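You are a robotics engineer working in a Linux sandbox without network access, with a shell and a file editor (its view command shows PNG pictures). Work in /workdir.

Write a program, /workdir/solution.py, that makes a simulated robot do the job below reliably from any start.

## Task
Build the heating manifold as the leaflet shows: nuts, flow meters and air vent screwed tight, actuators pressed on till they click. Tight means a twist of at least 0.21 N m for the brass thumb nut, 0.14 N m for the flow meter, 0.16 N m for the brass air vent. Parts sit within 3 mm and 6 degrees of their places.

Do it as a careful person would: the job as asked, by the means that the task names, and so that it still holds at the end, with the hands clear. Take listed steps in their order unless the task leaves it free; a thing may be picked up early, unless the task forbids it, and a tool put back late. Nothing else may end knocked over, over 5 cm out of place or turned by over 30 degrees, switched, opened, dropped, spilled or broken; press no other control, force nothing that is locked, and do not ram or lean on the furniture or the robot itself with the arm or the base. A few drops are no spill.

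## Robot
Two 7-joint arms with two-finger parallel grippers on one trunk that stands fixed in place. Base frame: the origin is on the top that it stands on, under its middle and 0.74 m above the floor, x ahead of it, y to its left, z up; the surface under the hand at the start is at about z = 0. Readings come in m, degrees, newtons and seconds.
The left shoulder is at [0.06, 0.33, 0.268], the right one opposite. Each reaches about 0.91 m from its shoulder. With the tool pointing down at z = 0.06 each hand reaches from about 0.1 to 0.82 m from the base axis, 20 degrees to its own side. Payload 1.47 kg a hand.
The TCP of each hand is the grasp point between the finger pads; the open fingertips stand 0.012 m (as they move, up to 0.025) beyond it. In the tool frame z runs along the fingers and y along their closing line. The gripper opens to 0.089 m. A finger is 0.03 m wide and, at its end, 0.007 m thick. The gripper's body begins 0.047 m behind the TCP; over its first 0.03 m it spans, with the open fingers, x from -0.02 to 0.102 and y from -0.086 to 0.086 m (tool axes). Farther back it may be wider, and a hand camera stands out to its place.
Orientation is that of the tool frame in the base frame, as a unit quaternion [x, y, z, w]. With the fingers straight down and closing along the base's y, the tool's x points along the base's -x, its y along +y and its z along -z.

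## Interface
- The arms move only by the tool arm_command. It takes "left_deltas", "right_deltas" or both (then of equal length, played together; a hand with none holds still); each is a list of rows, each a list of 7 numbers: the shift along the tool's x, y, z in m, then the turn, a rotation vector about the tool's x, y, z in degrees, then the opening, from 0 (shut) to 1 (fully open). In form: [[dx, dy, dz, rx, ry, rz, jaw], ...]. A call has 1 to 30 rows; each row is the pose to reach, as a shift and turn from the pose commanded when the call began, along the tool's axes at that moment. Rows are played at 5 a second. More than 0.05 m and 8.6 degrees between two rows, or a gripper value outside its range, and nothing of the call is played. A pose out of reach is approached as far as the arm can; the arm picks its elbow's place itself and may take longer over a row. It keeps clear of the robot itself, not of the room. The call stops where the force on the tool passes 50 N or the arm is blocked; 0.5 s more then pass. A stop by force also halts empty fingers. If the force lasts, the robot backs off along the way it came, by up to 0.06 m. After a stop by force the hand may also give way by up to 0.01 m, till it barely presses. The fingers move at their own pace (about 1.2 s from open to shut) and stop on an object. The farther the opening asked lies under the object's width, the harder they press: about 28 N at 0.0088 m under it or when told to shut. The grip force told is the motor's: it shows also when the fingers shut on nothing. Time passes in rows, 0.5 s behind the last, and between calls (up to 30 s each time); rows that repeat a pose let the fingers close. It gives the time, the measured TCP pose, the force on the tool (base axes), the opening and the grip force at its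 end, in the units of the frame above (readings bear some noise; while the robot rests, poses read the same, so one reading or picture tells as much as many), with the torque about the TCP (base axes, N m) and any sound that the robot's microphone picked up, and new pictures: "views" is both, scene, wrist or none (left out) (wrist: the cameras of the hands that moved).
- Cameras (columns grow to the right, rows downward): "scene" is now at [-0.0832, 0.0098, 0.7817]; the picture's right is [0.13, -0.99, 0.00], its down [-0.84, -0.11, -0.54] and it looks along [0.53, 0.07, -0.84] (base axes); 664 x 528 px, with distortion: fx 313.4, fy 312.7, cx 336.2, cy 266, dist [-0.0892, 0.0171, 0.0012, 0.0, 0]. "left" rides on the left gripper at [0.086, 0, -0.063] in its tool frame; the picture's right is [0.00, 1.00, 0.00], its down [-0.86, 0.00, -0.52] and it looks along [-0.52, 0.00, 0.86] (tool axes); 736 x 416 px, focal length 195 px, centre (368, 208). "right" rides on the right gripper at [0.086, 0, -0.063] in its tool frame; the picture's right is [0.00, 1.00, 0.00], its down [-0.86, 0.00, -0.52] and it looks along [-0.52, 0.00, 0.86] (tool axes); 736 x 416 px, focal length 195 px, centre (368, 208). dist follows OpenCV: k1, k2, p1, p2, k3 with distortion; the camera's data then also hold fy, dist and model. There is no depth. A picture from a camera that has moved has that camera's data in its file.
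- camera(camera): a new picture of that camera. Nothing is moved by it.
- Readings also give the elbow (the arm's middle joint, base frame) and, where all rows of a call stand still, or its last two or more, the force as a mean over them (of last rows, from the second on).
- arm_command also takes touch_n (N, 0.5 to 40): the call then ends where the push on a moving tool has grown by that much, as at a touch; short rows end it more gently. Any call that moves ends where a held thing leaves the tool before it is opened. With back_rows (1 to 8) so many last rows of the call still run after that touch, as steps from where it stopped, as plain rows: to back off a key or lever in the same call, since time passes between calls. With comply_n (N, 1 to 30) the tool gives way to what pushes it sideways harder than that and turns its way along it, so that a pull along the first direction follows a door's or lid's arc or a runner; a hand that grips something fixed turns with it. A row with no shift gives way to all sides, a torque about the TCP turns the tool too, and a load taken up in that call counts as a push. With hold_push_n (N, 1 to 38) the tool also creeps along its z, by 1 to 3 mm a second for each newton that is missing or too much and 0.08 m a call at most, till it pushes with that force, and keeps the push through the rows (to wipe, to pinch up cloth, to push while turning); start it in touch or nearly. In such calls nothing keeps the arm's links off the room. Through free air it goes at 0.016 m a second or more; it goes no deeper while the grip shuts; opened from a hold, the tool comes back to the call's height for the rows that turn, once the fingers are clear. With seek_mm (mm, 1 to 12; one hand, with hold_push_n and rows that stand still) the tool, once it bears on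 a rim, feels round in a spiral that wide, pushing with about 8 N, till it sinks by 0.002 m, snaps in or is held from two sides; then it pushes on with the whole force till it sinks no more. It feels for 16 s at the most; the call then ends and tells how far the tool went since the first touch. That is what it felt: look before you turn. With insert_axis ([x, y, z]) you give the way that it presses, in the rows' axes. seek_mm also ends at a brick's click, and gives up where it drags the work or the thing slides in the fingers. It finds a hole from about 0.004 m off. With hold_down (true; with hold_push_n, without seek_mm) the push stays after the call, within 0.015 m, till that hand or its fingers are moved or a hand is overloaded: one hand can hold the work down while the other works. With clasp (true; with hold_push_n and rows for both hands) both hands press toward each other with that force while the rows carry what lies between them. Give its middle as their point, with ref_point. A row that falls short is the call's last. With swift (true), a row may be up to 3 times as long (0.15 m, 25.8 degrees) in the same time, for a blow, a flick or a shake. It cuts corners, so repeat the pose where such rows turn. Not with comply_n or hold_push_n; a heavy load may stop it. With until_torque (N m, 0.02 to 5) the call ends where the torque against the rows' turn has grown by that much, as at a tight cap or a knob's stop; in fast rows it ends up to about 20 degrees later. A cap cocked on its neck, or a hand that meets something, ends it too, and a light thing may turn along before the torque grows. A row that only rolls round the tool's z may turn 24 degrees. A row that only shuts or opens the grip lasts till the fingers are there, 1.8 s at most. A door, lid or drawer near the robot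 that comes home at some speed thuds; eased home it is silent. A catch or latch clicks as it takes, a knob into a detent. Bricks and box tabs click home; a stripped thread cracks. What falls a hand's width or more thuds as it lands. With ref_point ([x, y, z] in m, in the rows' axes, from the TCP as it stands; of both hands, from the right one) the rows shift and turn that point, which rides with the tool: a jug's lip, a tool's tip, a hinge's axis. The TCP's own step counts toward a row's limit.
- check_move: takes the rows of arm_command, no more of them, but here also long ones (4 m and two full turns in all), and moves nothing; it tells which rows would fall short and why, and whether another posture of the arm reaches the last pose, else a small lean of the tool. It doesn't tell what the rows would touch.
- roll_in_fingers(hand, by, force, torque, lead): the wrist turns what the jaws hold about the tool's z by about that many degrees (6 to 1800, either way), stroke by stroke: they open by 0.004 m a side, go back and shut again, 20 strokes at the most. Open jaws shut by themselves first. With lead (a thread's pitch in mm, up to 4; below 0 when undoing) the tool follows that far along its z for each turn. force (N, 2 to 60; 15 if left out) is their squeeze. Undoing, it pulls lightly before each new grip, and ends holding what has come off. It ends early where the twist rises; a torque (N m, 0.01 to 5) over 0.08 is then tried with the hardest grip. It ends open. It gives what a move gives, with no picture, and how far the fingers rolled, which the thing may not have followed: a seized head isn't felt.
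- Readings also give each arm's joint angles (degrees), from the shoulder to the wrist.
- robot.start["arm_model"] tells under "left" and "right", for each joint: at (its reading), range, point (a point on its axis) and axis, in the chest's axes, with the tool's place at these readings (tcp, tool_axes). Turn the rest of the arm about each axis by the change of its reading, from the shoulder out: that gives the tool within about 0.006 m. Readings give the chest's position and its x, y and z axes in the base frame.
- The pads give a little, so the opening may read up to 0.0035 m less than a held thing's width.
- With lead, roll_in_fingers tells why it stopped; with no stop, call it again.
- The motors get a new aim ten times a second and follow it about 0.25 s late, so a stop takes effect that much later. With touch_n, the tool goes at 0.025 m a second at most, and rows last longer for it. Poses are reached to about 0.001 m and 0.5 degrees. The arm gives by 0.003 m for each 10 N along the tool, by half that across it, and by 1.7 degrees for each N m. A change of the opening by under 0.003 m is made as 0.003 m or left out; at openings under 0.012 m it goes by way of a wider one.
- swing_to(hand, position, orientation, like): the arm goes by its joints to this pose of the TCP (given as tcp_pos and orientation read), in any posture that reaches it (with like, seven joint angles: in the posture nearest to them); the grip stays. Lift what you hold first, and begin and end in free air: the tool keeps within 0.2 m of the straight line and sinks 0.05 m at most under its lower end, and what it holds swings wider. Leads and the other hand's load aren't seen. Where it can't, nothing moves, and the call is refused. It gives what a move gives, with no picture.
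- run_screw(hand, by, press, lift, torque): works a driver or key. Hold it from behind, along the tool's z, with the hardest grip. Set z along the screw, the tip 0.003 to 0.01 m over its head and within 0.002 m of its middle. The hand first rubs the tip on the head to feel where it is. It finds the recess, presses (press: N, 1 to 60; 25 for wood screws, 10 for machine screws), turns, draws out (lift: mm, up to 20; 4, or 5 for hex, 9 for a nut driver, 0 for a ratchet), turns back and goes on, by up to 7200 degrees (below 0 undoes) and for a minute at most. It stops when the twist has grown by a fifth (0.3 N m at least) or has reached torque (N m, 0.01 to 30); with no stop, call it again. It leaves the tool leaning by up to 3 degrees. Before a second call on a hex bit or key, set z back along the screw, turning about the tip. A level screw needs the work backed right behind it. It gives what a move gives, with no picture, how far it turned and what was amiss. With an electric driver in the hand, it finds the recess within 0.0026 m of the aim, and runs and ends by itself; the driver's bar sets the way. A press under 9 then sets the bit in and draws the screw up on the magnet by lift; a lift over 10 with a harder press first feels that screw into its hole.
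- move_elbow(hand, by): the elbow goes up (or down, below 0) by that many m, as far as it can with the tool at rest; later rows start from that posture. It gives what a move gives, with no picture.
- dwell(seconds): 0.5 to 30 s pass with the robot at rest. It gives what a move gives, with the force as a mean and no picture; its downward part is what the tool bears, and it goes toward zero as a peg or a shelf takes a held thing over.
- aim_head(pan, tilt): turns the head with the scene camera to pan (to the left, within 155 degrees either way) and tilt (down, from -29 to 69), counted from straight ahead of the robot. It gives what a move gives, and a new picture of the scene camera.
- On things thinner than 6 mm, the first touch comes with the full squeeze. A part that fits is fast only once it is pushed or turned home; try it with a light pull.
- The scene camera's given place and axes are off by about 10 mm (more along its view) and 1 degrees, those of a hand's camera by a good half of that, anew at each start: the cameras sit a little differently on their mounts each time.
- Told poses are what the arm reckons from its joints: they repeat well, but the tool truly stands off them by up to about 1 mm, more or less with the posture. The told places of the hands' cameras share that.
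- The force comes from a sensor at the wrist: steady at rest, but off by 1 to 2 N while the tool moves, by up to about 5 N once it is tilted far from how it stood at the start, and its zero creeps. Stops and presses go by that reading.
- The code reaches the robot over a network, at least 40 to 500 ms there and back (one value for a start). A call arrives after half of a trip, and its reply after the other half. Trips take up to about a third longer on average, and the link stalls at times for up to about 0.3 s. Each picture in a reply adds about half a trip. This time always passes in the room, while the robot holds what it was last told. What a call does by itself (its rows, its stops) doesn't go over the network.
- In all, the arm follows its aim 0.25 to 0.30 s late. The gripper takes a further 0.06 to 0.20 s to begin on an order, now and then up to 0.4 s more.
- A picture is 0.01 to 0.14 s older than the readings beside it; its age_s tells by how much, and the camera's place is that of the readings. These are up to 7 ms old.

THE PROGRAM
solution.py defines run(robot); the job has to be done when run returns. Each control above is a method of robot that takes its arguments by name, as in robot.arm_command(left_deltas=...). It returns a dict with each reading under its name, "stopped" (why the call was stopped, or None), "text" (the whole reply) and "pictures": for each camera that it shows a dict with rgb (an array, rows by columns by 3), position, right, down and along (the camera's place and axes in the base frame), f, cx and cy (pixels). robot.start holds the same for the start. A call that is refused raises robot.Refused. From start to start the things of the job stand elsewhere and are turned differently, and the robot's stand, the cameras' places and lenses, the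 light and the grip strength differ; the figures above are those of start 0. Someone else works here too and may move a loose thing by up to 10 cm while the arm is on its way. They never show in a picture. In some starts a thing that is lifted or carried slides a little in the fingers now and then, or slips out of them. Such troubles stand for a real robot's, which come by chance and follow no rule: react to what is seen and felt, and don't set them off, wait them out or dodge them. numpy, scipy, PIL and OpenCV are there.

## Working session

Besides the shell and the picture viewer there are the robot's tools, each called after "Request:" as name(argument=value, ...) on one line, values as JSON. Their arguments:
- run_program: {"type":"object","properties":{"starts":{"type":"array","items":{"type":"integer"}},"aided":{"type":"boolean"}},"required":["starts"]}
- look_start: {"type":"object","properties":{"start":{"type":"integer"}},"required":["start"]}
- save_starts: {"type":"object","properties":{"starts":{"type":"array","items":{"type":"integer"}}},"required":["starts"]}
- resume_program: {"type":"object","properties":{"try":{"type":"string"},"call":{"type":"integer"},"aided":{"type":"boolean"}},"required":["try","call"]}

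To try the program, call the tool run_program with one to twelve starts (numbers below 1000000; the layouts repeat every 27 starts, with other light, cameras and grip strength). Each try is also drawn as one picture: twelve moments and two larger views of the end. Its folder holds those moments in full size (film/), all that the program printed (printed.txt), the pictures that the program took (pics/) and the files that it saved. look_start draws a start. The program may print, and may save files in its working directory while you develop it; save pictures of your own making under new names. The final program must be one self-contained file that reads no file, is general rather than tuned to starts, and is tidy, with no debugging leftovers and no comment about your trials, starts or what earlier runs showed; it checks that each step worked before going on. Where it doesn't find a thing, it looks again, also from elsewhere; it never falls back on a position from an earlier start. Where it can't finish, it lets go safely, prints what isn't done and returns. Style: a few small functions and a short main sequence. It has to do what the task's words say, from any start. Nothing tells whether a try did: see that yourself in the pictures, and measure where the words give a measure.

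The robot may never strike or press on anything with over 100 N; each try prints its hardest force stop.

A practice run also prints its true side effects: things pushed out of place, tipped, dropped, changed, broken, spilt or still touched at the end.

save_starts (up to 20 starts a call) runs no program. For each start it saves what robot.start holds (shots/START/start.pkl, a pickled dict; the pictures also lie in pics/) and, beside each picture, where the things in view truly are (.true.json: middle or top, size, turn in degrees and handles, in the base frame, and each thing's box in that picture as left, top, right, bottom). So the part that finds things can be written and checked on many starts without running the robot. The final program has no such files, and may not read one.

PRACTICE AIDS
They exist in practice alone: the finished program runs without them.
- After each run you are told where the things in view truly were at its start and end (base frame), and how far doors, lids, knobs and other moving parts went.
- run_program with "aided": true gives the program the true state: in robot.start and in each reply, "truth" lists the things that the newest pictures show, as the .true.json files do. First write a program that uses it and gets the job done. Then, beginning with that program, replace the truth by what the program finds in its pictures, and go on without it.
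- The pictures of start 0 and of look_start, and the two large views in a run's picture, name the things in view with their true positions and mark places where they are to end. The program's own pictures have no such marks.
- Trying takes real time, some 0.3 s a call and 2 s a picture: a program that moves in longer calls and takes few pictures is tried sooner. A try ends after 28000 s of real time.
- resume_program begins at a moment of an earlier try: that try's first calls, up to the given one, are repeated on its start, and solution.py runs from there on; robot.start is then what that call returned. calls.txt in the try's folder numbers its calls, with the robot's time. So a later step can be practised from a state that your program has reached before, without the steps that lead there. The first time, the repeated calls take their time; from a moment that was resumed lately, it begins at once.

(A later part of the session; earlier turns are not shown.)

```bash
cd /workdir && cat dev/p2_see.py
```

```text
# ---------------------------------------------------------------- pictures

CAMERA = Pose([0.086, 0, -0.063], np.array([[0, 1, 0], [-0.8557, 0, -0.5175], [-0.5175, 0, 0.8557]]).T)
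MAT_TINT = np.array([-0.3, 0.21, 0.0])

# Each look is a mixture over log(red / green), log(green / blue) and log(brightness / that of the mat):
# share, three means, three spreads.
LOOKS = {
    "mat": [(0.8, -0.3, 0.21, 0.0, 0.06, 0.05, 0.2), (0.2, -0.25, 0.2, -0.5, 0.1, 0.08, 0.4)],
    "wood": [(0.8, 0.28, 0.47, 0.55, 0.05, 0.08, 0.25), (0.2, 0.28, 0.45, 0.0, 0.08, 0.12, 0.4)],
    "red": [(1.0, 1.0, 0.1, -0.2, 0.35, 0.2, 0.5)],
    "blue": [(1.0, -0.5, -0.5, 0.1, 0.25, 0.2, 0.5)],
    "brass": [(0.85, 0.3, 0.9, 0.1, 0.15, 0.35, 0.7), (0.15, 0.05, 0.3, 1.1, 0.08, 0.2, 0.3)],
    "white": [(1.0, 0.07, 0.09, 0.9, 0.06, 0.07, 0.35)],
    "grey": [(1.0, 0.03, 0.03, 0.3, 0.07, 0.08, 0.6)],
    "steel": [(1.0, 0.03, 0.03, 0.4, 0.08, 0.1, 0.6)],
    "black": [(1.0, 0.05, 0.1, -0.7, 0.15, 0.15, 0.45)],
    "clear": [(1.0, 0.05, 0.1, -0.1, 0.2, 0.15, 0.45)],
    "plate": [(1.0, -0.04, -0.07, 0.1, 0.05, 0.05, 0.3)],
}
TINT_LOW, TINT_STEP, TINT_BINS = np.array([-1.2, -1.2, -2.0]), np.array([0.04, 0.04, 0.125]), (80, 80, 32)


def evidence_table():
    """For each tint and look: the log odds of that look against the bare bench. The last row says nothing."""
    tints = TINT_LOW + TINT_STEP * (np.indices(TINT_BINS).reshape(3, -1).T + 0.5)
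    odds = {}
    for look, blobs in LOOKS.items():
        odds[look] = 0.004 + sum(share * np.exp(-0.5 * (((tints - blob[:3]) / blob[3:]) ** 2).sum(1)) / np.prod(blob[3:]) / 15.75
                                 for share, *blob in blobs)
    bench = 0.45 * (odds["mat"] + odds["wood"]) + 0.1 * np.mean(list(odds.values()), 0)
    table = np.clip(np.log(np.array(list(odds.values())) / bench), -2.5, 2.0).T
    return np.vstack([table, np.zeros(len(LOOKS))]).astype(np.float32)


EVIDENCE = evidence_table()


def sample(image, uv):
    flat = np.ascontiguousarray(uv.reshape(-1, 2), np.float32)
    count = len(flat)
    flat = np.resize(flat, (count // 1024 + 1, 1024, 2))
    values = cv2.remap(image, flat, None, cv2.INTER_LINEAR, borderMode=cv2.BORDER_REPLICATE)
    return values.reshape(-1, *image.shape[2:])[:count].reshape(*uv.shape[:-1], *image.shape[2:])


def balanced_tints(rgb):
    """Each pixel's tint, with the colour cast and the exposure taken from the mat."""
    logs = np.log(cv2.GaussianBlur(rgb.astype(np.float32), (0, 0), 0.7) + 4)
    tints = logs @ np.array([[1, 0, 1 / 3], [-1, 1, 1 / 3], [0, -1, 1 / 3]], np.float32)
    mat = tints[(np.abs(tints[..., :2] - MAT_TINT[:2]) < 0.15).all(-1)]
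    return tints - (np.median(mat, axis=0) - MAT_TINT if len(mat) > 3000 else [0, 0, 4.25])


class Thing:
    def __init__(self, kind, pose, shape=None):
        self.kind, self.shape, self.pose = kind, shape or SHAPES[kind], pose

    @property
    def middle(self):
        return self.pose(self.shape.middle)

    @property
    def corners(self):
        return self.pose(self.shape.corners)

    def distance(self, points):
        return self.shape.distance(self.pose.local(points))

    def at(self, pose):
        return Thing(self.kind, pose, self.shape)

    def moved(self, turn=np.eye(3), shift=0.0):
        """The thing turned about its middle and shifted."""
        return self.at(Pose(self.middle + shift + turn @ (self.pose.p - self.middle), turn @ self.pose.R))

    def hides(self, points, eye, slack=0.3 * MM):
        points, eye = self.pose.local(points), self.pose.local(eye)
        near = np.linalg.norm(np.cross(self.shape.middle - eye, unit(points - eye)), axis=1) < self.shape.reach + 3 * MM
        if near.any():
            near[near] = self.shape.hides(points[near], eye, slack)
        return near


def edge_field(tones):
    """For each pixel, how clearly an edge peaks there, as a vector at twice the angle of its normal (length to 127)."""
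    gx, gy = (cv2.Sobel(tones, -1, k, 1 - k, scale=0.25) for k in (1, 0))
    xx, yy, xy = (cv2.GaussianBlur(product.sum(-1), (0, 0), 0.6) for product in (gx * gx, gy * gy, gx * gy))
    peak = cv2.dilate(xx + yy, np.ones((3, 3))) + 0.06 ** 2
    return (127 * np.stack([xx - yy, 2 * xy], -1) / peak[..., None]).astype(np.int8)


class Picture:
    """A hand camera's picture; `mount` is how the camera truly sits, from where it is told to be."""

    def __init__(self, data, opening, mount):
        axes = np.array([data["right"], data["down"], data["along"]]).T
        self.told = Pose(data["position"], Rotation.from_matrix(axes).as_matrix())
        self.tool, self.camera = self.told @ CAMERA.inv(), self.told @ mount
        self.focal, self.centre = data["f"], np.array([data["cx"], data["cy"]]) - 0.5
        self.rgb, self.size = data["rgb"], np.array(data["rgb"].shape[1::-1])
        self.field = edge_field(self.tones(self.rgb))
        bins = ((balanced_tints(self.rgb) - TINT_LOW) / TINT_STEP).astype(int)
        self.tints = np.ravel_multi_index(np.moveaxis(bins, -1, 0), TINT_BINS, mode="clip").astype(np.int32)
        self.hand = Thing("hand", self.tool, hand_shape(round(opening, 3), round(opening, 3)))

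    @staticmethod
    def tones(rgb):
        """Colours on a scale where a change of hue counts for more than one of brightness."""
        logs = np.log(rgb.astype(np.float32) + 25)
        return logs - 0.72 * logs.mean(-1, keepdims=True)

    def project(self, points, camera=None):
        q = (camera or self.camera).local(points)
        return self.centre + self.focal * q[..., :2] / np.maximum(q[..., 2:], 1e-3)

    def rays(self, uv):
        q = (np.asarray(uv) - self.centre) / self.focal
        return unit(np.concatenate([q, np.ones_like(q[..., :1])], -1) @ self.camera.R.T)

    def shows(self, points, others=()):
        """Which points are in the picture and behind neither the hand nor one of the other things."""
        uv = self.project(points)
        shown = ((uv > 3) & (uv < self.size - 4)).all(-1)
        low = shown & (uv[:, 1] > 215)
        if low.any():
            shown[low] = ~self.hand.hides(points[low], self.camera.p, -MM)
        for other in others:
            shown &= ~other.hides(points, self.camera.p)
        return shown

    def unexplained(self, known):
        """The tints, blanked where the hand or a known thing is seen."""
        uv = np.stack(np.meshgrid(*(np.arange(1.5, side, 4) for side in self.size)), -1)
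        shown = self.shows(self.camera.p + self.rays(uv.reshape(-1, 2)), known).reshape(uv.shape[:2])
        return np.where(shown.repeat(4, 0).repeat(4, 1)[:self.size[1], :self.size[0]], self.tints, -1)

    def lookup(self, image, points):
        u, v = np.moveaxis(np.clip(np.rint(self.project(points)), 0, self.size - 1).astype(int), -1, 0)
        return image[v, u]

    def outline(self, thing, others=()):
        """The thing's edges that show: their points in its frame, and their places and normals in the picture."""
        points, tangents = thing.shape.outline(thing.pose.local(self.camera.p))
        uv = self.project(thing.pose(points))
        along = self.project(thing.pose(points + tangents * MM)) - uv
        length = np.linalg.norm(along, axis=1)
        keep = self.shows(thing.pose(points), others) & (length > 0.25 * length.max(initial=0))
        return points[keep], uv[keep], unit(along[keep][:, ::-1] * [1, -1])

    def edges_near(self, uv, normals, span):
        """For each place, how far along its normal the best edge lies, and how clear that edge is (0 to 1)."""
        steps = np.arange(-span - 1, span + 1.01, 0.5)
        lines = uv[:, None] + steps[:, None] * normals[:, None]
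        sideways = normals[:, None, ::-1] * [1, -1]
        profile = self.tones(np.mean([sample(self.rgb, lines + k * sideways) for k in (-1, 0, 1)], 0))
        slope = np.linalg.norm(profile[:, 2:] - profile[:, :-2], axis=-1)
        before, here, after = slope[:, :-2], slope[:, 1:-1], slope[:, 2:]
        merit = (here >= before) * (here > after) * here / (here + 0.06) * np.exp(-(steps[2:-2] / span) ** 2)
        rows, best = np.arange(len(uv)), merit.argmax(1)
        a, b, c = before[rows, best], here[rows, best], after[rows, best]
        offset = steps[2:-2][best] + 0.25 * np.clip((a - c) / (a - 2 * b + c - 1e-9), -1, 1)
        return offset, (merit.max(1, initial=0) > 0) * b * b / (b * b + 0.04 ** 2)

    def edge_match(self, thing, others, span):
        """The thing's edge points, with the places, normals and clearness of the nearest edges in the picture."""
        points, uv, normals = self.outline(thing, others)
        offset, weight = self.edges_near(uv, normals, span)
        return points, uv + normals * offset[:, None], normals, weight

    def misses(self, match, pose, camera=None):
        points, uv, normals, _ = match
        return ((self.project(pose(points), camera) - uv) * normals).sum(1)

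    def agreement(self, thing, others, turns, shifts):
        """For each turn about its middle and shift of the thing: colour evidence, pixels covered, edge evidence, edge length."""
        shape, eye, middle = thing.shape, thing.pose.local(self.camera.p), thing.middle
        moved = lambda points: (points - middle) @ turns.transpose(0, 2, 1) + (middle + shifts)[:, None]
        way = eye - shape.points
        pixels = shape.areas * (unit(way) * shape.normals).sum(1) * self.focal ** 2 / (way * way).sum(1)
        shown = pixels > 0
        shown[shown] = ~shape.hides(shape.points[shown], eye)
        points = thing.pose(shape.points[shown])
        pixels = pixels[shown] * self.shows(points, others)
        own = self.shows(points + 0.1 * unit(points - self.camera.p), [other for other in others if other.kind in PARTS])
        colours = EVIDENCE[self.lookup(self.tints, moved(points)), [list(LOOKS).index(look) for look in shape.looks[shown]]]
        points, _, normals = self.outline(thing, others)
        nx, ny = normals.T
        edges = (self.lookup(self.field, moved(thing.pose(points))) * np.c_[nx * nx - ny * ny, 2 * nx * ny]).sum((1, 2)) / 127
        spacing = shape.spacing * self.focal / np.linalg.norm(eye - shape.middle)
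        return np.array(np.broadcast_arrays(np.where(own, colours, np.minimum(colours, 0)) @ pixels, pixels.sum(), edges * spacing, len(points) * spacing))


# ---------------------------------------------------------------- fitting shapes to pictures

def robust_step(misses, weights, x, leeway, span):
    """One Gauss-Newton step on the misses (pixels); `leeway` is how far each parameter may plausibly be from 0."""
    now = misses(x)
    J = np.stack([(misses(x + step) - now) / 1e-5 for step in np.eye(len(x)) * 1e-5], 1)
    stiffness, step = np.diag(2.0 / np.asarray(leeway, float) ** 2), 0 * x
    for scale in (0.6 * span, 0.3 * span, 0.3 * span, 0.25 * span):
        w = weights / (1 + ((now + J @ step) / scale) ** 2) ** 2
        step = np.linalg.solve(J.T @ (J * w[:, None]) + stiffness, -J.T @ (w * now) - stiffness @ x)
    return x + step


def align(things, pictures, others, pivot, leeway, spans, focus=np.inf):
    """The motion about the pivot that lays the things' edges on those of the pictures; edges within the focus count most."""
    x = np.zeros(6)
    motion = lambda y: pivot.nudged(y) @ pivot.inv()
    for span in spans:
        moved = [thing.at(motion(x) @ thing.pose) for thing in things]
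        matches = [(picture, thing, picture.edge_match(now, [*others, *(other for other in moved if other is not now)], span))
                   for picture in pictures for thing, now in zip(things, moved)]
        misses = lambda y: np.concatenate([picture.misses(match, motion(y) @ thing.pose) for picture, thing, match in matches])
        weights = [match[-1] / (1 + (np.linalg.norm(thing.pose(match[0]) - pivot.p, axis=1) / focus) ** 2) for _, thing, match in matches]
        x = robust_step(misses, np.concatenate(weights), x, leeway, span)
    return motion(x)


def fit(thing, pictures, others=(), leeway=(0.008, 0.008, 0.004, 0.3, 0.3, 0.3), spans=(4, 3, 3, 2, 2), axes=np.eye(3)):
    """The thing, shifted along and turned about the given axes till its edges lie on those of the pictures."""
    return thing.at(align([thing], pictures, others, Pose(thing.middle, axes), leeway, spans) @ thing.pose)


def likeness(thing, pictures, others=(), turns=np.eye(3)[None], shifts=np.zeros((1, 3))):
    """How well the colours (-2.5 to 2) and the edges (-1 to 1) of the pictures agree with the thing."""
    colours, pixels, edges, length = sum(picture.agreement(thing, others, turns, shifts) for picture in pictures)
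    return colours / (pixels + 30), edges / (length + 15)


def settle(thing, pictures, others, spread, axes=np.eye(3), shares=(1.0, 0.8, 0.55, 0.35)):
    """The thing, moved to the best pose nearby by trying many at a time in a narrowing spread."""
    dice = np.random.default_rng(0)
    for share in shares:
        steps = dice.normal(size=(150, 6)) * spread * share
        steps = np.c_[steps[:, :3] @ axes.T, steps[:, 3:] @ axes.T]
        colours, edges = likeness(thing, pictures, others, Rotation.from_rotvec(steps[:, 3:]).as_matrix(), steps[:, :3])
        step = steps[np.argsort(colours + 2 * edges)[-4:]].mean(0)
        thing = thing.moved(Rotation.from_rotvec(step[3:]).as_matrix(), step[:3])
    return thing


def best_views(thing, pictures, others=(), count=3):
    points = thing.pose(thing.shape.points[::len(thing.shape.points) // 20])
    worth = [picture.shows(points, others).mean() / np.linalg.norm(picture.camera.p - thing.middle) ** 3 for picture in pictures]
    return [pictures[k] for k in np.argsort(worth)[::-1][:count] if worth[k] > 0.15 * max(worth) or worth[k] == max(worth)]


def rough_base(picture):
    """Where the base seems to stand in one picture, whose camera may sit well off its told place."""
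    guesses = Survey([picture], [], (0.15, -0.35), (0.68, 0.35)).candidates("base", RESTS["base"], 1, lambda points: MAT_TOP)
    if not guesses:
        raise Trouble("the base is not in view")
    shifts = np.stack(np.meshgrid(*[np.arange(-30, 31, 5) * MM] * 3), -1).reshape(-1, 3)
    stripes = Thing("stripes", guesses[0].pose)
    best = np.argsort(likeness(stripes, [picture], [], np.eye(3)[None], shifts)[0])[-3:]
    fits = [fit(settle(guesses[0].moved(shift=shift), [picture], [], [0.003] * 3 + [0.008] * 3), [picture],
                leeway=[0.02] * 3 + [0.03] * 3, spans=(4, 3, 2, 2)) for shift in shifts[best]]
    return max(fits, key=lambda base: likeness(base, [picture])[1][0])


def calibrate(pictures):
    """The camera's mount and the base's pose, from pictures of the base taken from several sides."""
    alone = [rough_base(picture) for picture in pictures]
    matches = [(picture, picture.edge_match(base, [], 2)) for picture, base in zip(pictures, alone)]
    base = Pose([*np.mean([thing.pose.p for thing in alone], 0)[:2], PLATE_TOP])
    misses = lambda y: np.concatenate([picture.misses(match, base.nudged(y[6:]), picture.told.nudged(y[:6])) for picture, match in matches])
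    weights, x = np.concatenate([match[-1] for _, match in matches]), np.zeros(12)
    for span in (40, 10, 3, 2, 2):
        x = robust_step(misses, weights, x, [0.006] * 3 + [0.01] * 3 + [0.03, 0.03, 1e-4, 1e-4, 1e-4, 0.02], span)
    return Pose().nudged(x[:6]), base.nudged(x[6:]), np.median(np.abs(misses(x)))


# ---------------------------------------------------------------- finding things

class Survey:
    """The colour evidence of several pictures, gathered on level grids over a patch of the bench."""
    LEVEL = 6 * MM

    def __init__(self, pictures, known, low, high, cell=3 * MM):
        self.cell = cell
        self.views = [(picture, picture.unexplained(known)) for picture in pictures]
        self.grid = np.stack(np.meshgrid(*(np.arange(a, b, self.cell) for a, b in zip(low, high)), 0.0, indexing="ij"), -1)[:, :, 0]
        self.levels = {}

    def level(self, k):
        if k not in self.levels:
            points = self.grid + Z * k * self.LEVEL
            total, weights = np.zeros((*points.shape[:2], len(LOOKS)), np.float32), 1.0
            for picture, tints in self.views:
                seen, way = picture.lookup(tints, points), picture.camera.p - points
                weight = ((seen >= 0) * way[..., 2] ** 2 / (way * way).sum(-1) ** 2.5).astype(np.float32)[..., None]
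                total, weights = total + weight * EVIDENCE[seen], weights + weight
            self.levels[k] = np.ascontiguousarray(np.moveaxis(total / weights, -1, 0))
        return self.levels[k]

    def scores(self, shape, pose):
        """For each cell, the evidence for the shape's upper side, less that for more of the same around it."""
        points, shares, looks = shape.upper_side(pose)
        around = np.vstack([points[::3] + (5 * MM + 1.4 * shape.spacing) * way for way in (X, Y, -X, -Y)])
        bare = shape.distance(pose.local(around)) > 5.5 * MM
        looks = np.array([list(LOOKS).index(look) for look in looks])
        points, looks = np.vstack([points, around[bare]]), np.r_[looks, np.tile(looks[::3], 4)[bare]]
        shares = np.r_[shares, np.full(bare.sum(), -0.6 / max(bare.sum(), 1))]
        cells, which = np.unique(np.c_[np.rint(points / [self.cell, self.cell, self.LEVEL]).astype(int), looks], axis=0, return_inverse=True)
        rows, columns = self.grid.shape[:2]
        total = np.zeros((rows, columns), np.float32)
        for (i, j, k, look), share in zip(cells, np.bincount(which.ravel(), shares).astype(np.float32)):
            if abs(i) < rows and abs(j) < columns:
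                total[max(-i, 0):rows - max(i, 0), max(-j, 0):columns - max(j, 0)] += \
                    share * self.level(k)[look, max(i, 0):rows + min(i, 0), max(j, 0):columns + min(j, 0)]
        return total

    def candidates(self, kind, rests, count, ground):
        """The likeliest places of a thing of this kind, in each of the given ways to rest."""
        shape, found = SHAPES[kind], []
        floor = ground(self.grid) + 0 * self.grid[..., 0]
        for rest, headings in rests:
            best, poses = np.full(floor.shape, -9.0), {}
            choice = np.zeros(floor.shape, int)
            for n, (heading, z) in enumerate((heading, z) for heading in headings for z in np.unique(floor)):
                R = spin(Z, heading) @ rest
                poses[n] = Pose(Z * (z - (shape.corners @ R[2]).min()) - R @ shape.middle * [1, 1, 0], R)
                scores = np.where(floor == z, self.scores(shape, poses[n]), -9.0)
                choice[scores > best], best = n, np.maximum(best, scores)
            peaks = np.argwhere((best == cv2.dilate(best, np.ones((5, 5)))) & (best > 0.5))
            for i, j in sorted(peaks, key=lambda cell: -best[tuple(cell)])[:count]:
                found.append((best[i, j], Thing(kind, poses[choice[i, j]].shifted(self.grid[i, j]))))
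        return [thing for _, thing in sorted(found, key=lambda item: -item[0])]


def merit(thing, pictures, others):
    colour, edges = likeness(thing, pictures, others)
    limits = [] if thing.kind in BARS else [11 * edges[0] - 2.2, 6 * colour[0] - 1.5]
    return min([colour[0] + 3 * edges[0] - 1.2 - 0.5 * (thing.kind in BARS)] + limits) * thing.shape.areas.sum() ** 0.5


def at_rest(thing, ground):
    """The thing laid down in the nearest of the ways it can rest on level ground."""
    up = thing.pose.R[2]
    facing = spin(Z, np.degrees(np.arctan2(up[1], -up[0])) * -(thing.kind in ROUND))
    rests = [facing @ rest[2] for rest, _ in RESTS[thing.kind] + TUMBLED.get(thing.kind, []) if abs(angle(rest[2], Z) - LEANING) > 1]
    laid = thing.moved(turn_onto(thing.pose.R @ max(rests, key=up.dot), Z))
    corners = laid.corners
    return laid.moved(shift=Z * (ground(corners) - corners[:, 2]).max())


def polished(guess, views, known, ground):
    """The guess fitted to the views. A round thing that lies may point another way; most things rest on level ground."""
    judge = lambda thing: merit(thing, views, known)
    turning = np.array([0.005, 0.005, 0.007]) / guess.shape.reach if guess.kind in ROUND else [0.02, 0.02, 0.04]
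    spread, starts = np.r_[0.003, 0.003, 0.002, turning], [guess]
    if guess.kind in ROUND and abs(guess.pose.axis[2]) < 0.5:
        turns = range(0, 360, 45) if guess.kind in ("actuator", "vent") else (0, 180)
        starts = [settle(guess.moved(spin(Z, turn)), views[:2], known, spread * [1, 1, 0.5, 0.3, 0.3, 1], shares=(1.0, 0.7)) for turn in turns]
        starts = sorted(starts, key=judge)[-2:]
    free = max((fit(settle(start, views, known, spread), views, known, spans=(3, 2, 2)) for start in starts), key=judge)
    level = fit(at_rest(free, ground), views, known, (0.008, 0.008, 0.0005, 0.003, 0.003, 0.3), (3, 2, 2))
    return level if judge(level) > judge(free) - 0.06 * abs(judge(free)) else free


def identified(bar, pictures, known):
    """The bar with the colour and the direction that the pictures bear out best."""
    options = [Thing(kind, bar.pose @ Pose(R=spin(Z, turn))) for kind in BARS for turn in (0, 180)]
    return max(options, key=lambda option: np.ravel(likeness(option, pictures, known)) @ [1, 2])


def find(wanted, survey, pictures, known, ground, tumbled):
    """The best explanation of the survey's pictures by at most so many things of each kind."""
    trials, found = [], []
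    for kind, count in wanted.items():
        for guess in survey.candidates(kind, RESTS[kind] + TUMBLED.get(kind, []) * tumbled, count + 1, ground):
            near = [other for other in known if other.distance(guess.middle) < guess.shape.reach + 0.12]
            views = best_views(guess, pictures, near)
            if likeness(guess, views, near)[0][0] > -0.2:
                thing = polished(guess, views, near, ground)
                thing = identified(thing, pictures, known) if kind in BARS else thing
                trials.append((merit(thing, views, known), thing, views))
    while trials:
        trials.sort(key=lambda trial: trial[0])
        before, thing, views = trials.pop()
        if before < 0:
            break
        if any(other.distance(thing.middle) < 0 for other in known + found):
            continue
        now = merit(thing, views, known + found)
        if now < before - 1e-3:
            trials.append((now, thing, views))
        elif sum(other.kind == thing.kind for other in found) < wanted.get(thing.kind, 0):
            found.append(thing)
    return found
```

```bash
cd /workdir && cat dev/p3_arm.py
```

```text
# ---------------------------------------------------------------- arms

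MARGINS = np.array([8, 8, 8, 4, 8, 8, 8])

# Points of the hand and wrist, each with the distance that the robot keeps it from its post, its columns and its shoulders.
KEEP_OFF = np.array([[0, 45, -23, 80, 109, 0], [0, -45, -23, 80, 109, 0], [89, 0, -70, 56, 85, 0],
                     [0, 0, -130, 94, 121, 190], [0, 0, -180, 94, 121, 196], [0, 0, -250, 75, 100, 175]]) * MM


def clear_of_robot(tool):
    x, y, z = tool(KEEP_OFF[:, :3]).T
    aside = np.hypot(x - 0.06, np.abs(y) - 0.33)
    return (np.c_[np.hypot(x, y), aside, np.hypot(aside, np.maximum(0.268 - z, 0))] > KEEP_OFF[:, 3:]).all()


class Kinematics:
    def __init__(self, start, side):
        model, chest = start["arm_model"][side], np.array(start["chest position"])
        self.zero, self.limits = np.array(model["at"]), np.array(model["range"])
        self.points, self.axes = np.array(model["point"]) + chest, unit(np.array(model["axis"]))
        self.tool = Pose(model["tcp"] + chest, Rotation.from_matrix(np.array(model["tool_axes"]).T).as_matrix())

    def forward(self, joints):
        """The tool's pose, and a point and the axis of each joint."""
        R, t, points, axes = np.eye(3), np.zeros(3), [], []
        for point, axis, by in zip(self.points, self.axes, np.radians(joints - self.zero)):
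            points.append(R @ point + t)
            axes.append(R @ axis)
            M = cv2.Rodrigues(axis * by)[0]
            t, R = t + R @ (point - M @ point), R @ M
        return Pose(t, R) @ self.tool, np.array(points), np.array(axes)

    def solve(self, pose, joints):
        """Joint angles near the given ones, elbow up, that reach the pose; None if there are none."""
        for k in range(40):
            tool, points, axes = self.forward(joints)
            error = np.r_[pose.p - tool.p, 0.2 * rotvec(pose.R @ tool.R.T)]
            if k > 8 and np.linalg.norm(error) < 2e-4:
                return joints
            J = np.vstack([np.cross(axes, tool.p - points).T, 0.2 * axes.T])
            inverse = J.T @ np.linalg.inv(J @ J.T + 1e-4 * np.eye(6))
            upright = -0.5 * np.radians(joints[2]) * np.eye(7)[2] * (k < 8)
            step = inverse @ (error - J @ upright) + upright
            step *= min(1.0, 0.5 / (np.abs(step).max() + 1e-9))
            joints = np.clip(joints + np.degrees(step), self.limits[:, 0] + MARGINS, self.limits[:, 1] - MARGINS)
        return None

    def wrist(self, pose):
        """About where the wrist's middle stands from the shoulder: behind the tool and a little to the robot's side."""
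        behind = pose.p - 0.246 * pose.axis - self.points[0]
        across = np.array([-behind[1], behind[0], 0])
        return behind - 0.076 * unit(np.cross(pose.axis, across))

    def within_reach(self, pose):
        wrist = self.wrist(pose)
        return 0.145 < np.linalg.norm(wrist) < 0.63 and wrist[:2] @ (pose.p - self.points[0])[:2] > 0

    def postures(self, pose):
        """The postures, with the elbow up if may be, that reach the pose."""
        wrist = pose.p - 0.25 * pose.axis - self.points[0]
        swivel = np.degrees(np.arctan2(wrist[1], wrist[0])) * np.sign(self.axes[0, 2])
        found = []
        for roll in (-110.0, 0.0, 110.0):
            joints = self.solve(pose, np.array([swivel, 0, 0, 110, 0, 75, roll]))
            if joints is not None and all(np.abs(joints - other).max() > 20 for other in found):
                found.append(joints)
        return found

    @staticmethod
    def plain(joints):
        return abs(joints[2]) < 45 and abs(joints[4]) < 125 and joints[5] > 5


class Arm:
    def __init__(self, robot, side):
        self.robot, self.side, self.sign = robot, side, 1 if side == "left" else -1
        self.kinematics = Kinematics(robot.start, side)
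        self.mount, self.opening = Pose(), FULL_OPEN
        self.held, self.grasp, self.held_width = None, None, 0.0
        self.snaps, self.failed = 0, []
        self.home = Pose([0.16, 0.55 * self.sign, 0.3], pointing_down(180))
        self.call("dwell", seconds=0.5)
        self.aim = self.pose

    def call(self, control, **arguments):
        try:
            self.reply = getattr(self.robot, control)(**arguments)
        except self.robot.Refused as refusal:
            raise Trouble(f"{control} was refused: {refusal}")
        value = lambda name: np.array(self.reply[f"{self.side}_{name}"], float)
        self.pose = Pose(value("tcp_pos"), Rotation.from_quat(value("orientation")).as_matrix())
        self.joints, self.force, self.width = value("joint angles"), value("ft_force"), float(value("grip_width"))
        self.snaps += any(sound in self.reply.get("heard", "") for sound in ("snap", "click"))
        return self.reply["stopped"]

    def look(self):
        return Picture(self.robot.camera(camera=self.side)["pictures"][self.side], self.width, self.mount)

    def play(self, poses, **options):
        """Plays the poses as rows; returns why it stopped early, or None."""
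        while poses:
            batch, poses = poses[:30], poses[30:]
            steps = [self.aim.step_to(pose) for pose in batch]
            rows = [[*s[:3].tolist(), *np.degrees(s[3:]).tolist(), self.opening / FULL_OPEN] for s in steps]
            stopped = self.call("arm_command", **{f"{self.side}_deltas": rows}, **options)
            off = batch[-1].step_to(self.pose)
            if stopped or "hold_push_n" in options or np.linalg.norm(off[:3]) > 5 * MM or np.linalg.norm(off[3:]) > 0.06:
                self.aim = self.pose
                return stopped or (None if "hold_push_n" in options else "it fell short")
            self.aim = batch[-1].nudged(0.3 * off)
        return None

    def line(self, goal, step=0.04, start=None):
        start = start or self.aim
        turn = rotvec(start.R.T @ goal.R)
        count = int(max(np.linalg.norm(goal.p - start.p) / step, np.degrees(np.linalg.norm(turn)) / 8)) + 1
        return [Pose(start.p + (goal.p - start.p) * k / count, start.R @ cv2.Rodrigues(turn * k / count)[0])
                for k in range(1, count + 1)]

    def follow(self, path):
        if why := self.play(path + path[-1:]):
            self.check_grip()
            self.failed.append(path[-1])
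            raise Trouble(f"the {self.side} arm was held up: {why}")

    def move(self, goal, step=0.03):
        self.follow(self.line(goal, step))

    def rise(self, by):
        """Goes straight up by so much, or as far as it can."""
        self.play(self.line(self.aim.shifted(Z * by), 0.01))

    def feel(self, goal, force, step=0.004):
        """Goes slowly towards the goal till something pushes back; returns how far short of it that was."""
        self.play(self.line(goal, step) + [goal], touch_n=force)
        self.check_grip()
        return np.linalg.norm(goal.p - self.pose.p)

    def check_grip(self):
        if self.held and self.width < self.held_width - 5 * MM:
            kind, self.held = self.held.kind, None
            raise Trouble(f"the {kind} slipped out")

    def grip(self, opening):
        self.opening = float(np.clip(opening, 0, FULL_OPEN))
        self.play([self.aim])

    def let_go(self, spare=0.012, rise=0.06):
        """Opens the fingers by so much and draws back along them."""
        self.held = None
        self.grip(self.width + spare)
        self.play(self.line(self.aim.back(rise), 0.02))

    def parked(self):
        return np.linalg.norm(self.aim.p - self.home.p) < 0.02

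    def take_stock(self):
        """After something went wrong: where the hand stands, and whether it still holds its part."""
        self.call("dwell", seconds=1.0)
        self.aim = self.pose
        if self.width < self.held_width - 5 * MM:
            self.held = None

    def effort(self, pose):
        """A rough cost of working at this pose: far over on the other side, turned a long way, or where it failed before."""
        failures = sum(np.linalg.norm(pose.p - old.p) < 0.03 and (pose.R * old.R).sum() > 2.85 for old in self.failed)
        return 100 * max(0.0, 0.05 - self.sign * pose.p[1]) + 4 * np.linalg.norm(rotvec(self.aim.R.T @ pose.R)) + 60 * failures

    def strain(self, pose, back=0.0):
        """The cost of working near the end of the wrist's turn, at the pose and so far behind it; None if out of reach."""
        if not (clear_of_robot(pose) and clear_of_robot(pose.back(back))):
            return None
        pairs = [(joints, self.kinematics.solve(pose.back(back), joints)) for joints in filter(Kinematics.plain, self.kinematics.postures(pose))]
        return min((1.5 * max(0, abs(near[6]) - 145, abs(far[6]) - 145) for near, far in pairs if far is not None), default=None)

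    def followable(self, poses, joints):
        """How many of the poses the arm can follow from these joint angles on, and its angles then."""
        for count, pose in enumerate(poses):
            if (further := self.kinematics.solve(pose, joints)) is None or not clear_of_robot(pose):
                return count, joints
            joints = further
        return len(poses), joints

    def turning(self, poses, begin, end):
        """A path through the poses' places on which the tool turns as it would if the joints went evenly from begin to end."""
        places, path = np.array([pose.p for pose in poses]), poses[:1]
        count = int(max(np.abs(end - begin).max() / 7, len(poses) - 1))
        for share in np.arange(1, count) / count:
            place = [np.interp(share, np.linspace(0, 1, len(places)), column) for column in places.T]
            path += self.line(Pose(place, self.kinematics.forward(begin + (end - begin) * share)[0].R), 0.045, path[-1])
        return path[1:] + self.line(poses[-1], 0.045, path[-1])

    def through(self, *stops):
        return [stops[0]] + [pose for a, b in zip(stops, stops[1:]) if np.linalg.norm(a.p - b.p) > MM for pose in self.line(b, start=a)]

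    def route(self, goal):
        """The corners of the way to the goal; a long way or a wide turn is made where the arm is neither cramped nor stretched."""
        if np.linalg.norm(self.aim.p - goal.p) < 0.15 and np.linalg.norm(rotvec(self.aim.R.T @ goal.R)) < 0.6:
            return [self.aim, self.aim, goal, goal]
        roomy = lambda pose: Pose([max(pose.p[0], 0.3), self.sign * max(self.sign * pose.p[1], -0.15), pose.p[2]], pose.R)
        return [self.aim, roomy(self.aim), roomy(goal), goal]

    def travel(self, goal, height):
        """Rises to the height, crosses over, and comes down."""
        postures = self.kinematics.postures(goal)
        if not postures:
            raise Trouble(f"out of the {self.side} arm's reach")
        joints = min(postures, key=lambda other: (not Kinematics.plain(other), np.abs(other - self.joints).max()))
        swing = np.abs(joints - self.joints)[[2, 4]].max() > 130 or abs(self.joints[2]) > 60
        up, first, last, over = (pose.shifted(Z * max(0, height + 0.06 * swing - pose.p[2])) for pose in self.route(goal))
        leaving, arriving = self.through(self.aim, up, first), self.through(goal, over, last)
        (out, begin), (back, end) = self.followable(leaving[1:], self.joints), self.followable(arriving[1:], joints)
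        if not swing:
            crossing = leaving[out:] + self.through(first, last)[1:-1] + arriving[back:][::-1]
            return self.follow(leaving[1:out + 1] + self.turning(crossing, begin, end) + arriving[:back][::-1])
        self.play(leaving[1:out + 1])
        why = self.call("swing_to", hand=self.side, position=arriving[back].p.tolist(), like=end.tolist(),
                        orientation=Rotation.from_matrix(arriving[back].R).as_quat().tolist())
        self.aim = self.pose if why else arriving[back]
        self.follow(self.line(arriving[back]) + arriving[:back][::-1])
```

```bash
cd /workdir && cat dev/p4_plan.py
```

```text
# ---------------------------------------------------------------- grasps

# Where round parts can be held: the height on their axis, their width there, how far the fingertips should pass that
# place and how far at least, the least and greatest slant of the tool (0 is from the part's top, 90 from its side), and
# how far that place may lie off the middle of the pads. A part is mounted from the first of its holds.
HOLDS = {
    "nut": [(9.7, 28, 5, -0.5, 0, 180, 10)],
    "collar": [(6.5, 30.6, 4.5, -2.5, 0, 180, 10)],
    "meter": [(21, 19, 4, 2, 0, 25, 0), (0, 25, 9, 4, 60, 120, 0), (7, 25, 9, 2, 25, 180, 10), (32, 19, 7, 3, 50, 110, 0),
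              (49, 14, 6, 2, 50, 130, 10)],
    "vent": [(39, 30, 8, 4, 0, 25, 0), (12, 30, 12, 5, 60, 120, 0), (28, 30, 12, 3, 25, 180, 10), (44, 30, 12, 3, 50, 130, 0)],
    "actuator": [(38, 42, 9, 4, 0, 25, 0), (10, 42, 14, 5, 60, 120, 0), (22, 42, 14, 3, 25, 180, 10), (38, 42, 14, 3, 50, 130, 0)],
    "red thermometer": [(26, 36, 6, -1, 0, 180, 10), (6, 7, 7, 5, 150, 180, 0)],
}
HOLDS["blue thermometer"] = HOLDS["red thermometer"]
DOWN = pointing_down(0)


class Grasp:
    """The tool's pose in a part's frame. `fits` says that the part can be mounted from it, `cost` how awkward it is."""

    def __init__(self, point, R, width, bite, least, fits, cost):
        self.pose = Pose(np.array(point) * MM - R[:, 2] * (fingertip(width * MM) - bite * MM), R)
        self.width, self.leeway, self.fits, self.cost = width * MM, (bite - least) * MM, fits, cost
        self.sideways = R[2, 2] > -0.6

    def shallower(self, by):
        other = copy.copy(self)
        other.pose, other.leeway, other.cost = self.pose.back(by), self.leeway - by, self.cost + 4 * by / MM
        other.fits = self.fits and other.leeway > 2 * MM
        return other


def grasps(kind, up, fitting=False):
    """The ways to hold a part, or only those that it can be mounted from; `up` is given in the part's frame."""
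    found = round_grasps(kind, up, fitting) if kind in ROUND else beam_grasps(kind)
    return [grasp for grasp in found if grasp.fits or not fitting]


def round_grasps(kind, up, fitting):
    lean, facing = round(angle(up, Z)), np.degrees(np.arctan2(up[1], up[0]))
    slants = {0, 12, 24} if fitting else {0, 180} | {lean + more for more in (-42, -33, -24, -12, 0, 12, 24, 33, 42)}
    length = SHAPES[kind].corners[:, 2].max() / MM
    flat = length < 35
    steepest = 54 if "thermometer" in kind else 25 if fitting or lean < 8 or not flat else -1
    for rank, (height, width, bite, least, low, high, off) in enumerate(HOLDS[kind]):
        for slant, roll, flip in itertools.product(slants, range(0, 360, 15), (0, 180)):
            R = spin(Z, facing + roll) @ spin(Y, slant) @ DOWN @ spin(Z, flip)
            if low <= slant <= high and not (flip and slant in (0, 180)) and (R[:, 2] @ up < -0.69 or fitting):
                for aside in {0, -off, off}:
                    fits = slant <= steepest and not rank and not aside
                    cost = 1.3 * slant if fits else 25 * rank + flip / 9 + abs(aside) + 0.3 * abs(slant - 90 * (not flat))
                    yield Grasp(Z * height + R[:, 0] * aside, R, width, bite, least, fits, cost)
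    for roll, flip in itertools.product(range(0, 360, 10), (0, 180)) if not flat else ():
        yield Grasp(Z * length / 2, spin(Z, facing + roll) @ spin(X, 90) @ spin(Z, flip), length, 9, 2, False, 90)


def beam_grasps(kind):
    if kind == "strap":
        holds = [(x, 5, roll, 0, 20, 5.5, -1) for x in range(-60, 61, 15) for roll in (0, 180)]
        holds += [(x, 5, roll, 0, 10, 7, 3) for x in (-30, 30) for roll in (-90, 90)]
    else:
        holds = [(x, 0, 0, 0, 32, 10, -4) for x in range(-45, 46, 15)]
        holds += [(0, 25, 0, turn, 16 if kind == "red bar" else 25, 4.5, 1.5) for turn in (0, 90)]
        holds += [(x, -3.5, roll, 0, 69, 10, 5) for x in (0, -25, 25) for roll in (-90, 90)]
    for (x, z, roll, turn, width, bite, least), slant, flip in itertools.product(holds, (0, -15, 15, -28, 28, -40, 40), (0, 180)):
        R = spin(X, roll) @ spin(Z, turn) @ spin(Y, slant) @ DOWN @ spin(Z, flip)
        fits = roll == 0 and abs(slant) < 30 and abs(x) < 50
        yield Grasp([x, 0, z], R, width, bite, least, fits, 0.7 * abs(x) + abs(slant) + 60 * (z > 20))


def hand_for(tool, width, spare):
    return Thing("hand", tool, hand_shape(round(width, 3), round(min(width + spare, FULL_OPEN), 3)))


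def gap_between(mover, points):
    """How near the points come to the moving thing, up to 20 mm."""
    points = points[np.linalg.norm(points - mover.middle, axis=1) < mover.shape.reach + 20 * MM]
    return mover.distance(points).min(initial=20 * MM)


class Bench:
    """What is known of the bench: the fixed things, the base, and the parts, loose or mounted (by their seats)."""

    def __init__(self, base):
        self.origin, self.base, self.loose, self.mounted = base, Thing("base", base), [], {}
        self.robot = Thing("robot", Pose())
        self.fixed = [self.robot, Thing("fixtures", base), Thing("leaflet", base @ Pose([0.127, 0, -0.006], spin(Y, 30)))]
        self.low, self.high = np.array([-0.02, base.p[1] - 0.555]), base.p[:2] + [0.27, 0.555]

    def on_plate(self, points, margin=0.0):
        return (np.abs(self.base.pose.local(points)[..., :2]) < np.array([0.085, 0.15]) + margin).all(-1)

    def ground(self, points, margin=0.0):
        x, y, _ = np.moveaxis(self.origin.local(points), -1, 0)
        return np.where(self.on_plate(points, margin), PLATE_TOP, MAT_TOP * ((x > -0.2 - margin) & (np.abs(y) < 0.43 + margin)))

    @property
    def assembly(self):
        return [self.base, *self.mounted.values()]

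    def place_of(self, seat, above=0.0):
        """The pose of a part on this seat, or so many mm above it."""
        support = next(thing for thing in self.assembly if thing.kind == seat.support)
        return support.pose @ Pose(np.array([seat.x, seat.y, seat.z + above]) * MM, spin(Z, seat.turn))

    def others(self, *but):
        return [thing for thing in self.fixed + self.assembly + self.loose if thing not in but]

    def obstacles(self, near, reach, *but):
        points = np.vstack([thing.corners for thing in self.others(*but)])
        return points[np.linalg.norm((points - near)[:, :2], axis=1) < reach]

    def headroom(self, thing):
        corners = thing.corners
        return (corners[:, 2] - self.ground(corners, 3 * MM)).min()

    def missing(self, arms=()):
        known = self.loose + self.assembly + [arm.held for arm in arms if arm.held]
        counts = {kind: count - sum(thing.kind == kind for thing in known) for kind, count in PARTS.items()}
        return {kind: count for kind, count in counts.items() if count > 0}


def cheapest(options, *surcharges):
    """Yields the (cost, ...) options, cheapest first. Each surcharge is worked out only when needed; None rules an option out."""
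    queue = [(option[0], k, 0) for k, option in enumerate(options)]
    heapq.heapify(queue)
    while queue:
        cost, k, stage = heapq.heappop(queue)
        if stage == len(surcharges):
            yield (cost, *options[k][1:])
        elif (extra := surcharges[stage](*options[k][1:])) is not None:
            heapq.heappush(queue, (cost + extra, k, stage + 1))


def crowding(gap):
    """The cost of passing this near to something; None where it would be pushed hard."""
    return None if gap < -1.5 * MM else 2.2 * max(0.0, 6 - gap / MM) ** 2


def plan_pick(bench, thing, arms, *but):
    """The best (cost, arm, grasp, spare opening) to take a loose thing with, or None."""
    points, options = bench.obstacles(thing.middle, 0.25, thing, *but), []
    for full, spare in itertools.product(grasps(thing.kind, thing.pose.R[2]), (0.016, 0.009)):
        tool = thing.pose @ full.pose
        tilt, half = angle(tool.axis, -Z), full.width / 2
        if tilt < 46:
            tips = tool([[x * MM, y, fingertip(full.width)] for x in range(-15, 16, 5) for y in np.outer((-1, 1), (half, half + spare / 2 + 7 * MM)).flat])
            grasp = full.shallower(max(0.0, (bench.ground(tips, 3 * MM) + 1.8 * MM - tips[:, 2]).max() / -tool.axis[2]))
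            tool = thing.pose @ grasp.pose
            for arm in arms if grasp.leeway >= 0 and clear_of_robot(tool) else ():
                if arm.kinematics.within_reach(tool):
                    options.append((grasp.cost + tilt + arm.effort(tool) + 70 * (not grasp.fits) + 12 * (spare < 0.01), arm, grasp, spare))

    def awkwardness(arm, grasp, spare):
        hand = hand_for(thing.pose @ grasp.pose, grasp.width, spare)
        return crowding(gap_between(hand, points)) if bench.headroom(hand) > MM else None

    def detour(arm, grasp, _):
        if (strain := arm.strain(thing.pose @ grasp.pose, 0.07)) is not None:
            return strain + 60 * (grasp.sideways and not grasp.fits and not passable(thing.kind, grasp))

    return next(cheapest(options, awkwardness, detour), None)


def plan_next(bench, wanted, arms):
    """Which loose thing to take, and its plan: the easiest of the wanted ones, or a neighbour that hems one of them in."""
    options = [(plan[0] - 1000 * bench.on_plate(thing.middle), thing, plan) for thing in wanted if (plan := plan_pick(bench, thing, arms))]
    if all(cost > 240 for cost, _, _ in options):
        for thing, other in itertools.product(wanted, bench.loose):
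            if other not in wanted and thing.distance(other.corners).min() < 0.03:
                if (freed := plan_pick(bench, thing, arms, other)) and (plan := plan_pick(bench, other, arms)):
                    options.append((freed[0] + 0.3 * plan[0] + 70, other, plan))
    return min(options, key=lambda option: option[0], default=(0, None, None))[1:]


def plan_push(bench, thing, arms):
    """For a thing that cannot be gripped where it lies: the arm, and where its shut fingers begin and end a push into the open."""
    points, options = bench.obstacles(thing.middle, 0.3), []
    inward = (bench.origin([-0.15, 0, 0]) - thing.middle) * [1, 1, 0]
    for veer, heading, lean, arm in itertools.product(range(-80, 81, 20), range(0, 360, 30), (0, -20, 20, -35), arms):
        way, R = unit(spin(Z, veer) @ inward), pointing_down(heading, lean)
        behind = ((thing.middle - thing.corners) @ way).max() + 0.022
        begin = Pose(thing.middle - behind * way - fingertip(0) * R[:, 2], R)
        if clear_of_robot(begin) and arm.kinematics.within_reach(begin):
            options.append((abs(veer) + abs(lean) + 30 * abs(R[:, 0] @ way) + arm.effort(begin), arm, begin, 0.06 * way))

    def lowered(begin, stroke):
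        room = min(bench.headroom(hand_for(pose, 0, 0)) for pose in (begin, begin.shifted(stroke)))
        return begin.shifted(Z * (2.5 * MM - room))

    room = lambda arm, begin, stroke: crowding(gap_between(hand_for(lowered(begin, stroke), 0, 0), points))
    for _, arm, begin, stroke in cheapest(options, room, lambda arm, begin, stroke: arm.strain(lowered(begin, stroke), 0.06),
                                          lambda arm, begin, stroke: arm.strain(lowered(begin, stroke).shifted(stroke), 0.04)):
        return arm, lowered(begin, stroke), lowered(begin, stroke).shifted(stroke)
    raise Trouble(f"the {thing.kind} cannot be got at")


def plan_approach(bench, arm, place, tool, width, turns, *but):
    """Of the given turns of a part about its axis at this place, the pose that suits the hand best; `tool` is in the part's frame."""
    points, options = bench.obstacles(place.p, 0.25, *but), []
    for turn in turns:
        goal = place @ Pose(R=spin(Z, turn))
        options.append((arm.effort(goal @ tool), goal))

    def awkwardness(goal):
        hand = hand_for(goal @ tool, width, 0.010)
        return crowding(gap_between(hand, points)) if bench.headroom(hand) > MM else None

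    for _, goal in cheapest(options, awkwardness, lambda goal: arm.strain(goal @ tool, 0.06)):
        return goal
    raise Trouble(f"there is no room for the {arm.side} hand")


def plan_laying_down(bench, arm):
    """A pose for the held part on the mat, in the open and near the middle."""
    points, options = bench.obstacles(bench.origin.p, 1), []
    spots = bench.origin([[x, y, 0.03] for x in np.arange(-0.165, 0.07, 0.025) for y in np.arange(-0.375, 0.38, 0.025)])
    room = np.array([np.linalg.norm((points - spot)[:, :2], axis=1).min() for spot in spots])
    costs = 1500 * np.maximum(0, 0.075 - room) + 40 * np.abs(spots[:, 1]) + 1000 * bench.on_plate(spots)
    for k, heading in itertools.product(np.argsort(costs)[:25], range(0, 360, 45)):
        thing = arm.held.at(Pose(R=pointing_down(heading)) @ arm.held.pose)
        thing = at_rest(thing.moved(shift=spots[k] - thing.middle), bench.ground)
        options.append((costs[k] + arm.effort(thing.pose @ arm.held.pose.inv()), thing))

    def awkwardness(thing):
        hand = hand_for(thing.pose @ arm.held.pose.inv(), arm.width, 0.012)
        return crowding(min(gap_between(hand, points), gap_between(thing, points) - 4 * MM))

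    for _, thing in cheapest(options, awkwardness, lambda thing: arm.strain(thing.pose @ arm.held.pose.inv(), 0.06)):
        return thing
    raise Trouble(f"there is no room to lay the {arm.held.kind} down")


def taking_grasps(kind, giving, width):
    """The grasps, best first, from which a part can be mounted and that leave room for the hand that gives it."""
    points = hand_for(giving, width, 0.012).corners
    options = [(grasp.cost + 20 * abs(grasp.pose.R[:, 1] @ giving.R[:, 1]), grasp) for grasp in grasps(kind, -giving.axis, True)]
    options = sorted(options, key=lambda option: option[0])[:120]
    room = lambda grasp: crowding(gap_between(hand_for(grasp.pose, grasp.width, 0.014), points) + 1.5 * MM)
    return (grasp for cost, grasp in cheapest(options, room) if cost < 90)


def passable(kind, grasp):
    return grasp.sideways and next(taking_grasps(kind, grasp.pose, grasp.width), None) is not None


def plan_handover(bench, giver, taker):
    """The taker's grasp, and the part's pose in the air where both hands can meet."""
    part, giving, options = giver.held, hand_for(giver.held.pose.inv(), giver.width, 0.012), []
    for rank, grasp in enumerate(itertools.islice(taking_grasps(part.kind, giving.pose, giver.width), 6)):
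        between = unit(grasp.pose.axis - giving.pose.axis)
        below = grasp.pose.axis + giving.pose.axis
        below = unit(below if np.linalg.norm(below) > 0.3 else np.cross(between, giving.pose.R[:, 1]))
        axes = np.array([np.cross(between, below), between, below])
        movers = [part.at(Pose()), giving, hand_for(grasp.pose, grasp.width, 0.014)]
        for roll, x in itertools.product((0, -15, 15, -30, 30, 180), (0.27, 0.33, 0.40)):
            R = spin(Y, roll) @ np.diag([-giver.sign, giver.sign, -1.0]) @ axes
            options.append((4 * rank + abs(roll) / 4 + 60 * x, grasp, Pose([x, 0, 0.12] - R @ (grasp.pose.p + giving.pose.p) / 2, R), movers))

    def raised(pose, movers):
        return pose.shifted(Z * max(lift_needed(bench, mover.at(pose @ mover.pose)) for mover in movers))

    def strain(grasp, pose, movers):
        pose = raised(pose, movers)
        costs = giver.strain(pose @ giving.pose, 0.08), taker.strain(pose @ grasp.pose, 0.07)
        return None if None in costs else sum(costs)

    for _, grasp, pose, movers in cheapest(options, strain):
        return grasp, raised(pose, movers)
    raise Trouble(f"the {part.kind} cannot be passed to the other hand")


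def lift_needed(bench, mover, *but):
    """How far the thing has to rise to stand well clear over everything beneath it."""
    corners = mover.corners
    points = bench.obstacles(mover.middle, mover.shape.reach + 0.02, bench.robot, *but)
    cells = lambda p: (np.floor(p[:, :2] / 0.015) @ [1000, 1]).astype(int) + 100000
    tops = np.full(200000, PLATE_TOP)
    for offset in (dx + dy for dx in (-1000, 0, 1000) for dy in (-1, 0, 1)):
        np.maximum.at(tops, cells(points) + offset, points[:, 2])
    return max(0.0, (tops[cells(corners)] + 0.02 - corners[:, 2]).max())


def clear_height(bench, arm, goal):
    """How high the TCP has to pass for the hand and its load to stay over everything on the way to the goal."""
    if np.linalg.norm((goal.p - arm.aim.p)[:2]) < 0.02 and np.linalg.norm(rotvec(arm.aim.R.T @ goal.R)) < 0.3:
        return 0.0
    hand = hand_for(Pose(), min(arm.width, arm.opening), abs(arm.width - arm.opening))
    sweep = np.vstack([body.corners @ pose.R.T for body in (hand, arm.held) if body for pose in (arm.aim, goal)])
    low = sweep[sweep[:, 2] < sweep[:, 2].min() + 0.08]
    way = cKDTree([pose.p[:2] for pose in arm.through(*arm.route(goal))])
    points = bench.obstacles(goal.p, 2, bench.robot)
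    beneath = way.query(points[:, :2])[0] < np.linalg.norm(low[:, :2], axis=1).max() + 0.02
    return points[beneath, 2].max(initial=PLATE_TOP) + 0.025 - low[:, 2].min()


def plan_views(bench, arm, thing, tool):
    """Two tool poses to look at the thing from: one to a side of the way to the grasp, one on it."""
    upright = turn_onto(tool.axis, -Z) @ tool.R

    def first_reached(offsets):
        for R, (x, y) in itertools.product((upright, tool.R), offsets):
            view = Pose(thing.middle + R @ [x, y, -0.1], R)
            view = view.shifted(Z * lift_needed(bench, hand_for(view, FULL_OPEN, 0)))
            if arm.strain(view) is not None:
                return [view]
        return []

    aside = first_reached([(-0.1, 0), (-0.05, 0.08), (-0.05, -0.08), (0.05, 0), (0, 0.05), (0, -0.05)])
    return aside + (first_reached([(0, 0)]) or [tool.back(0.07)])
```

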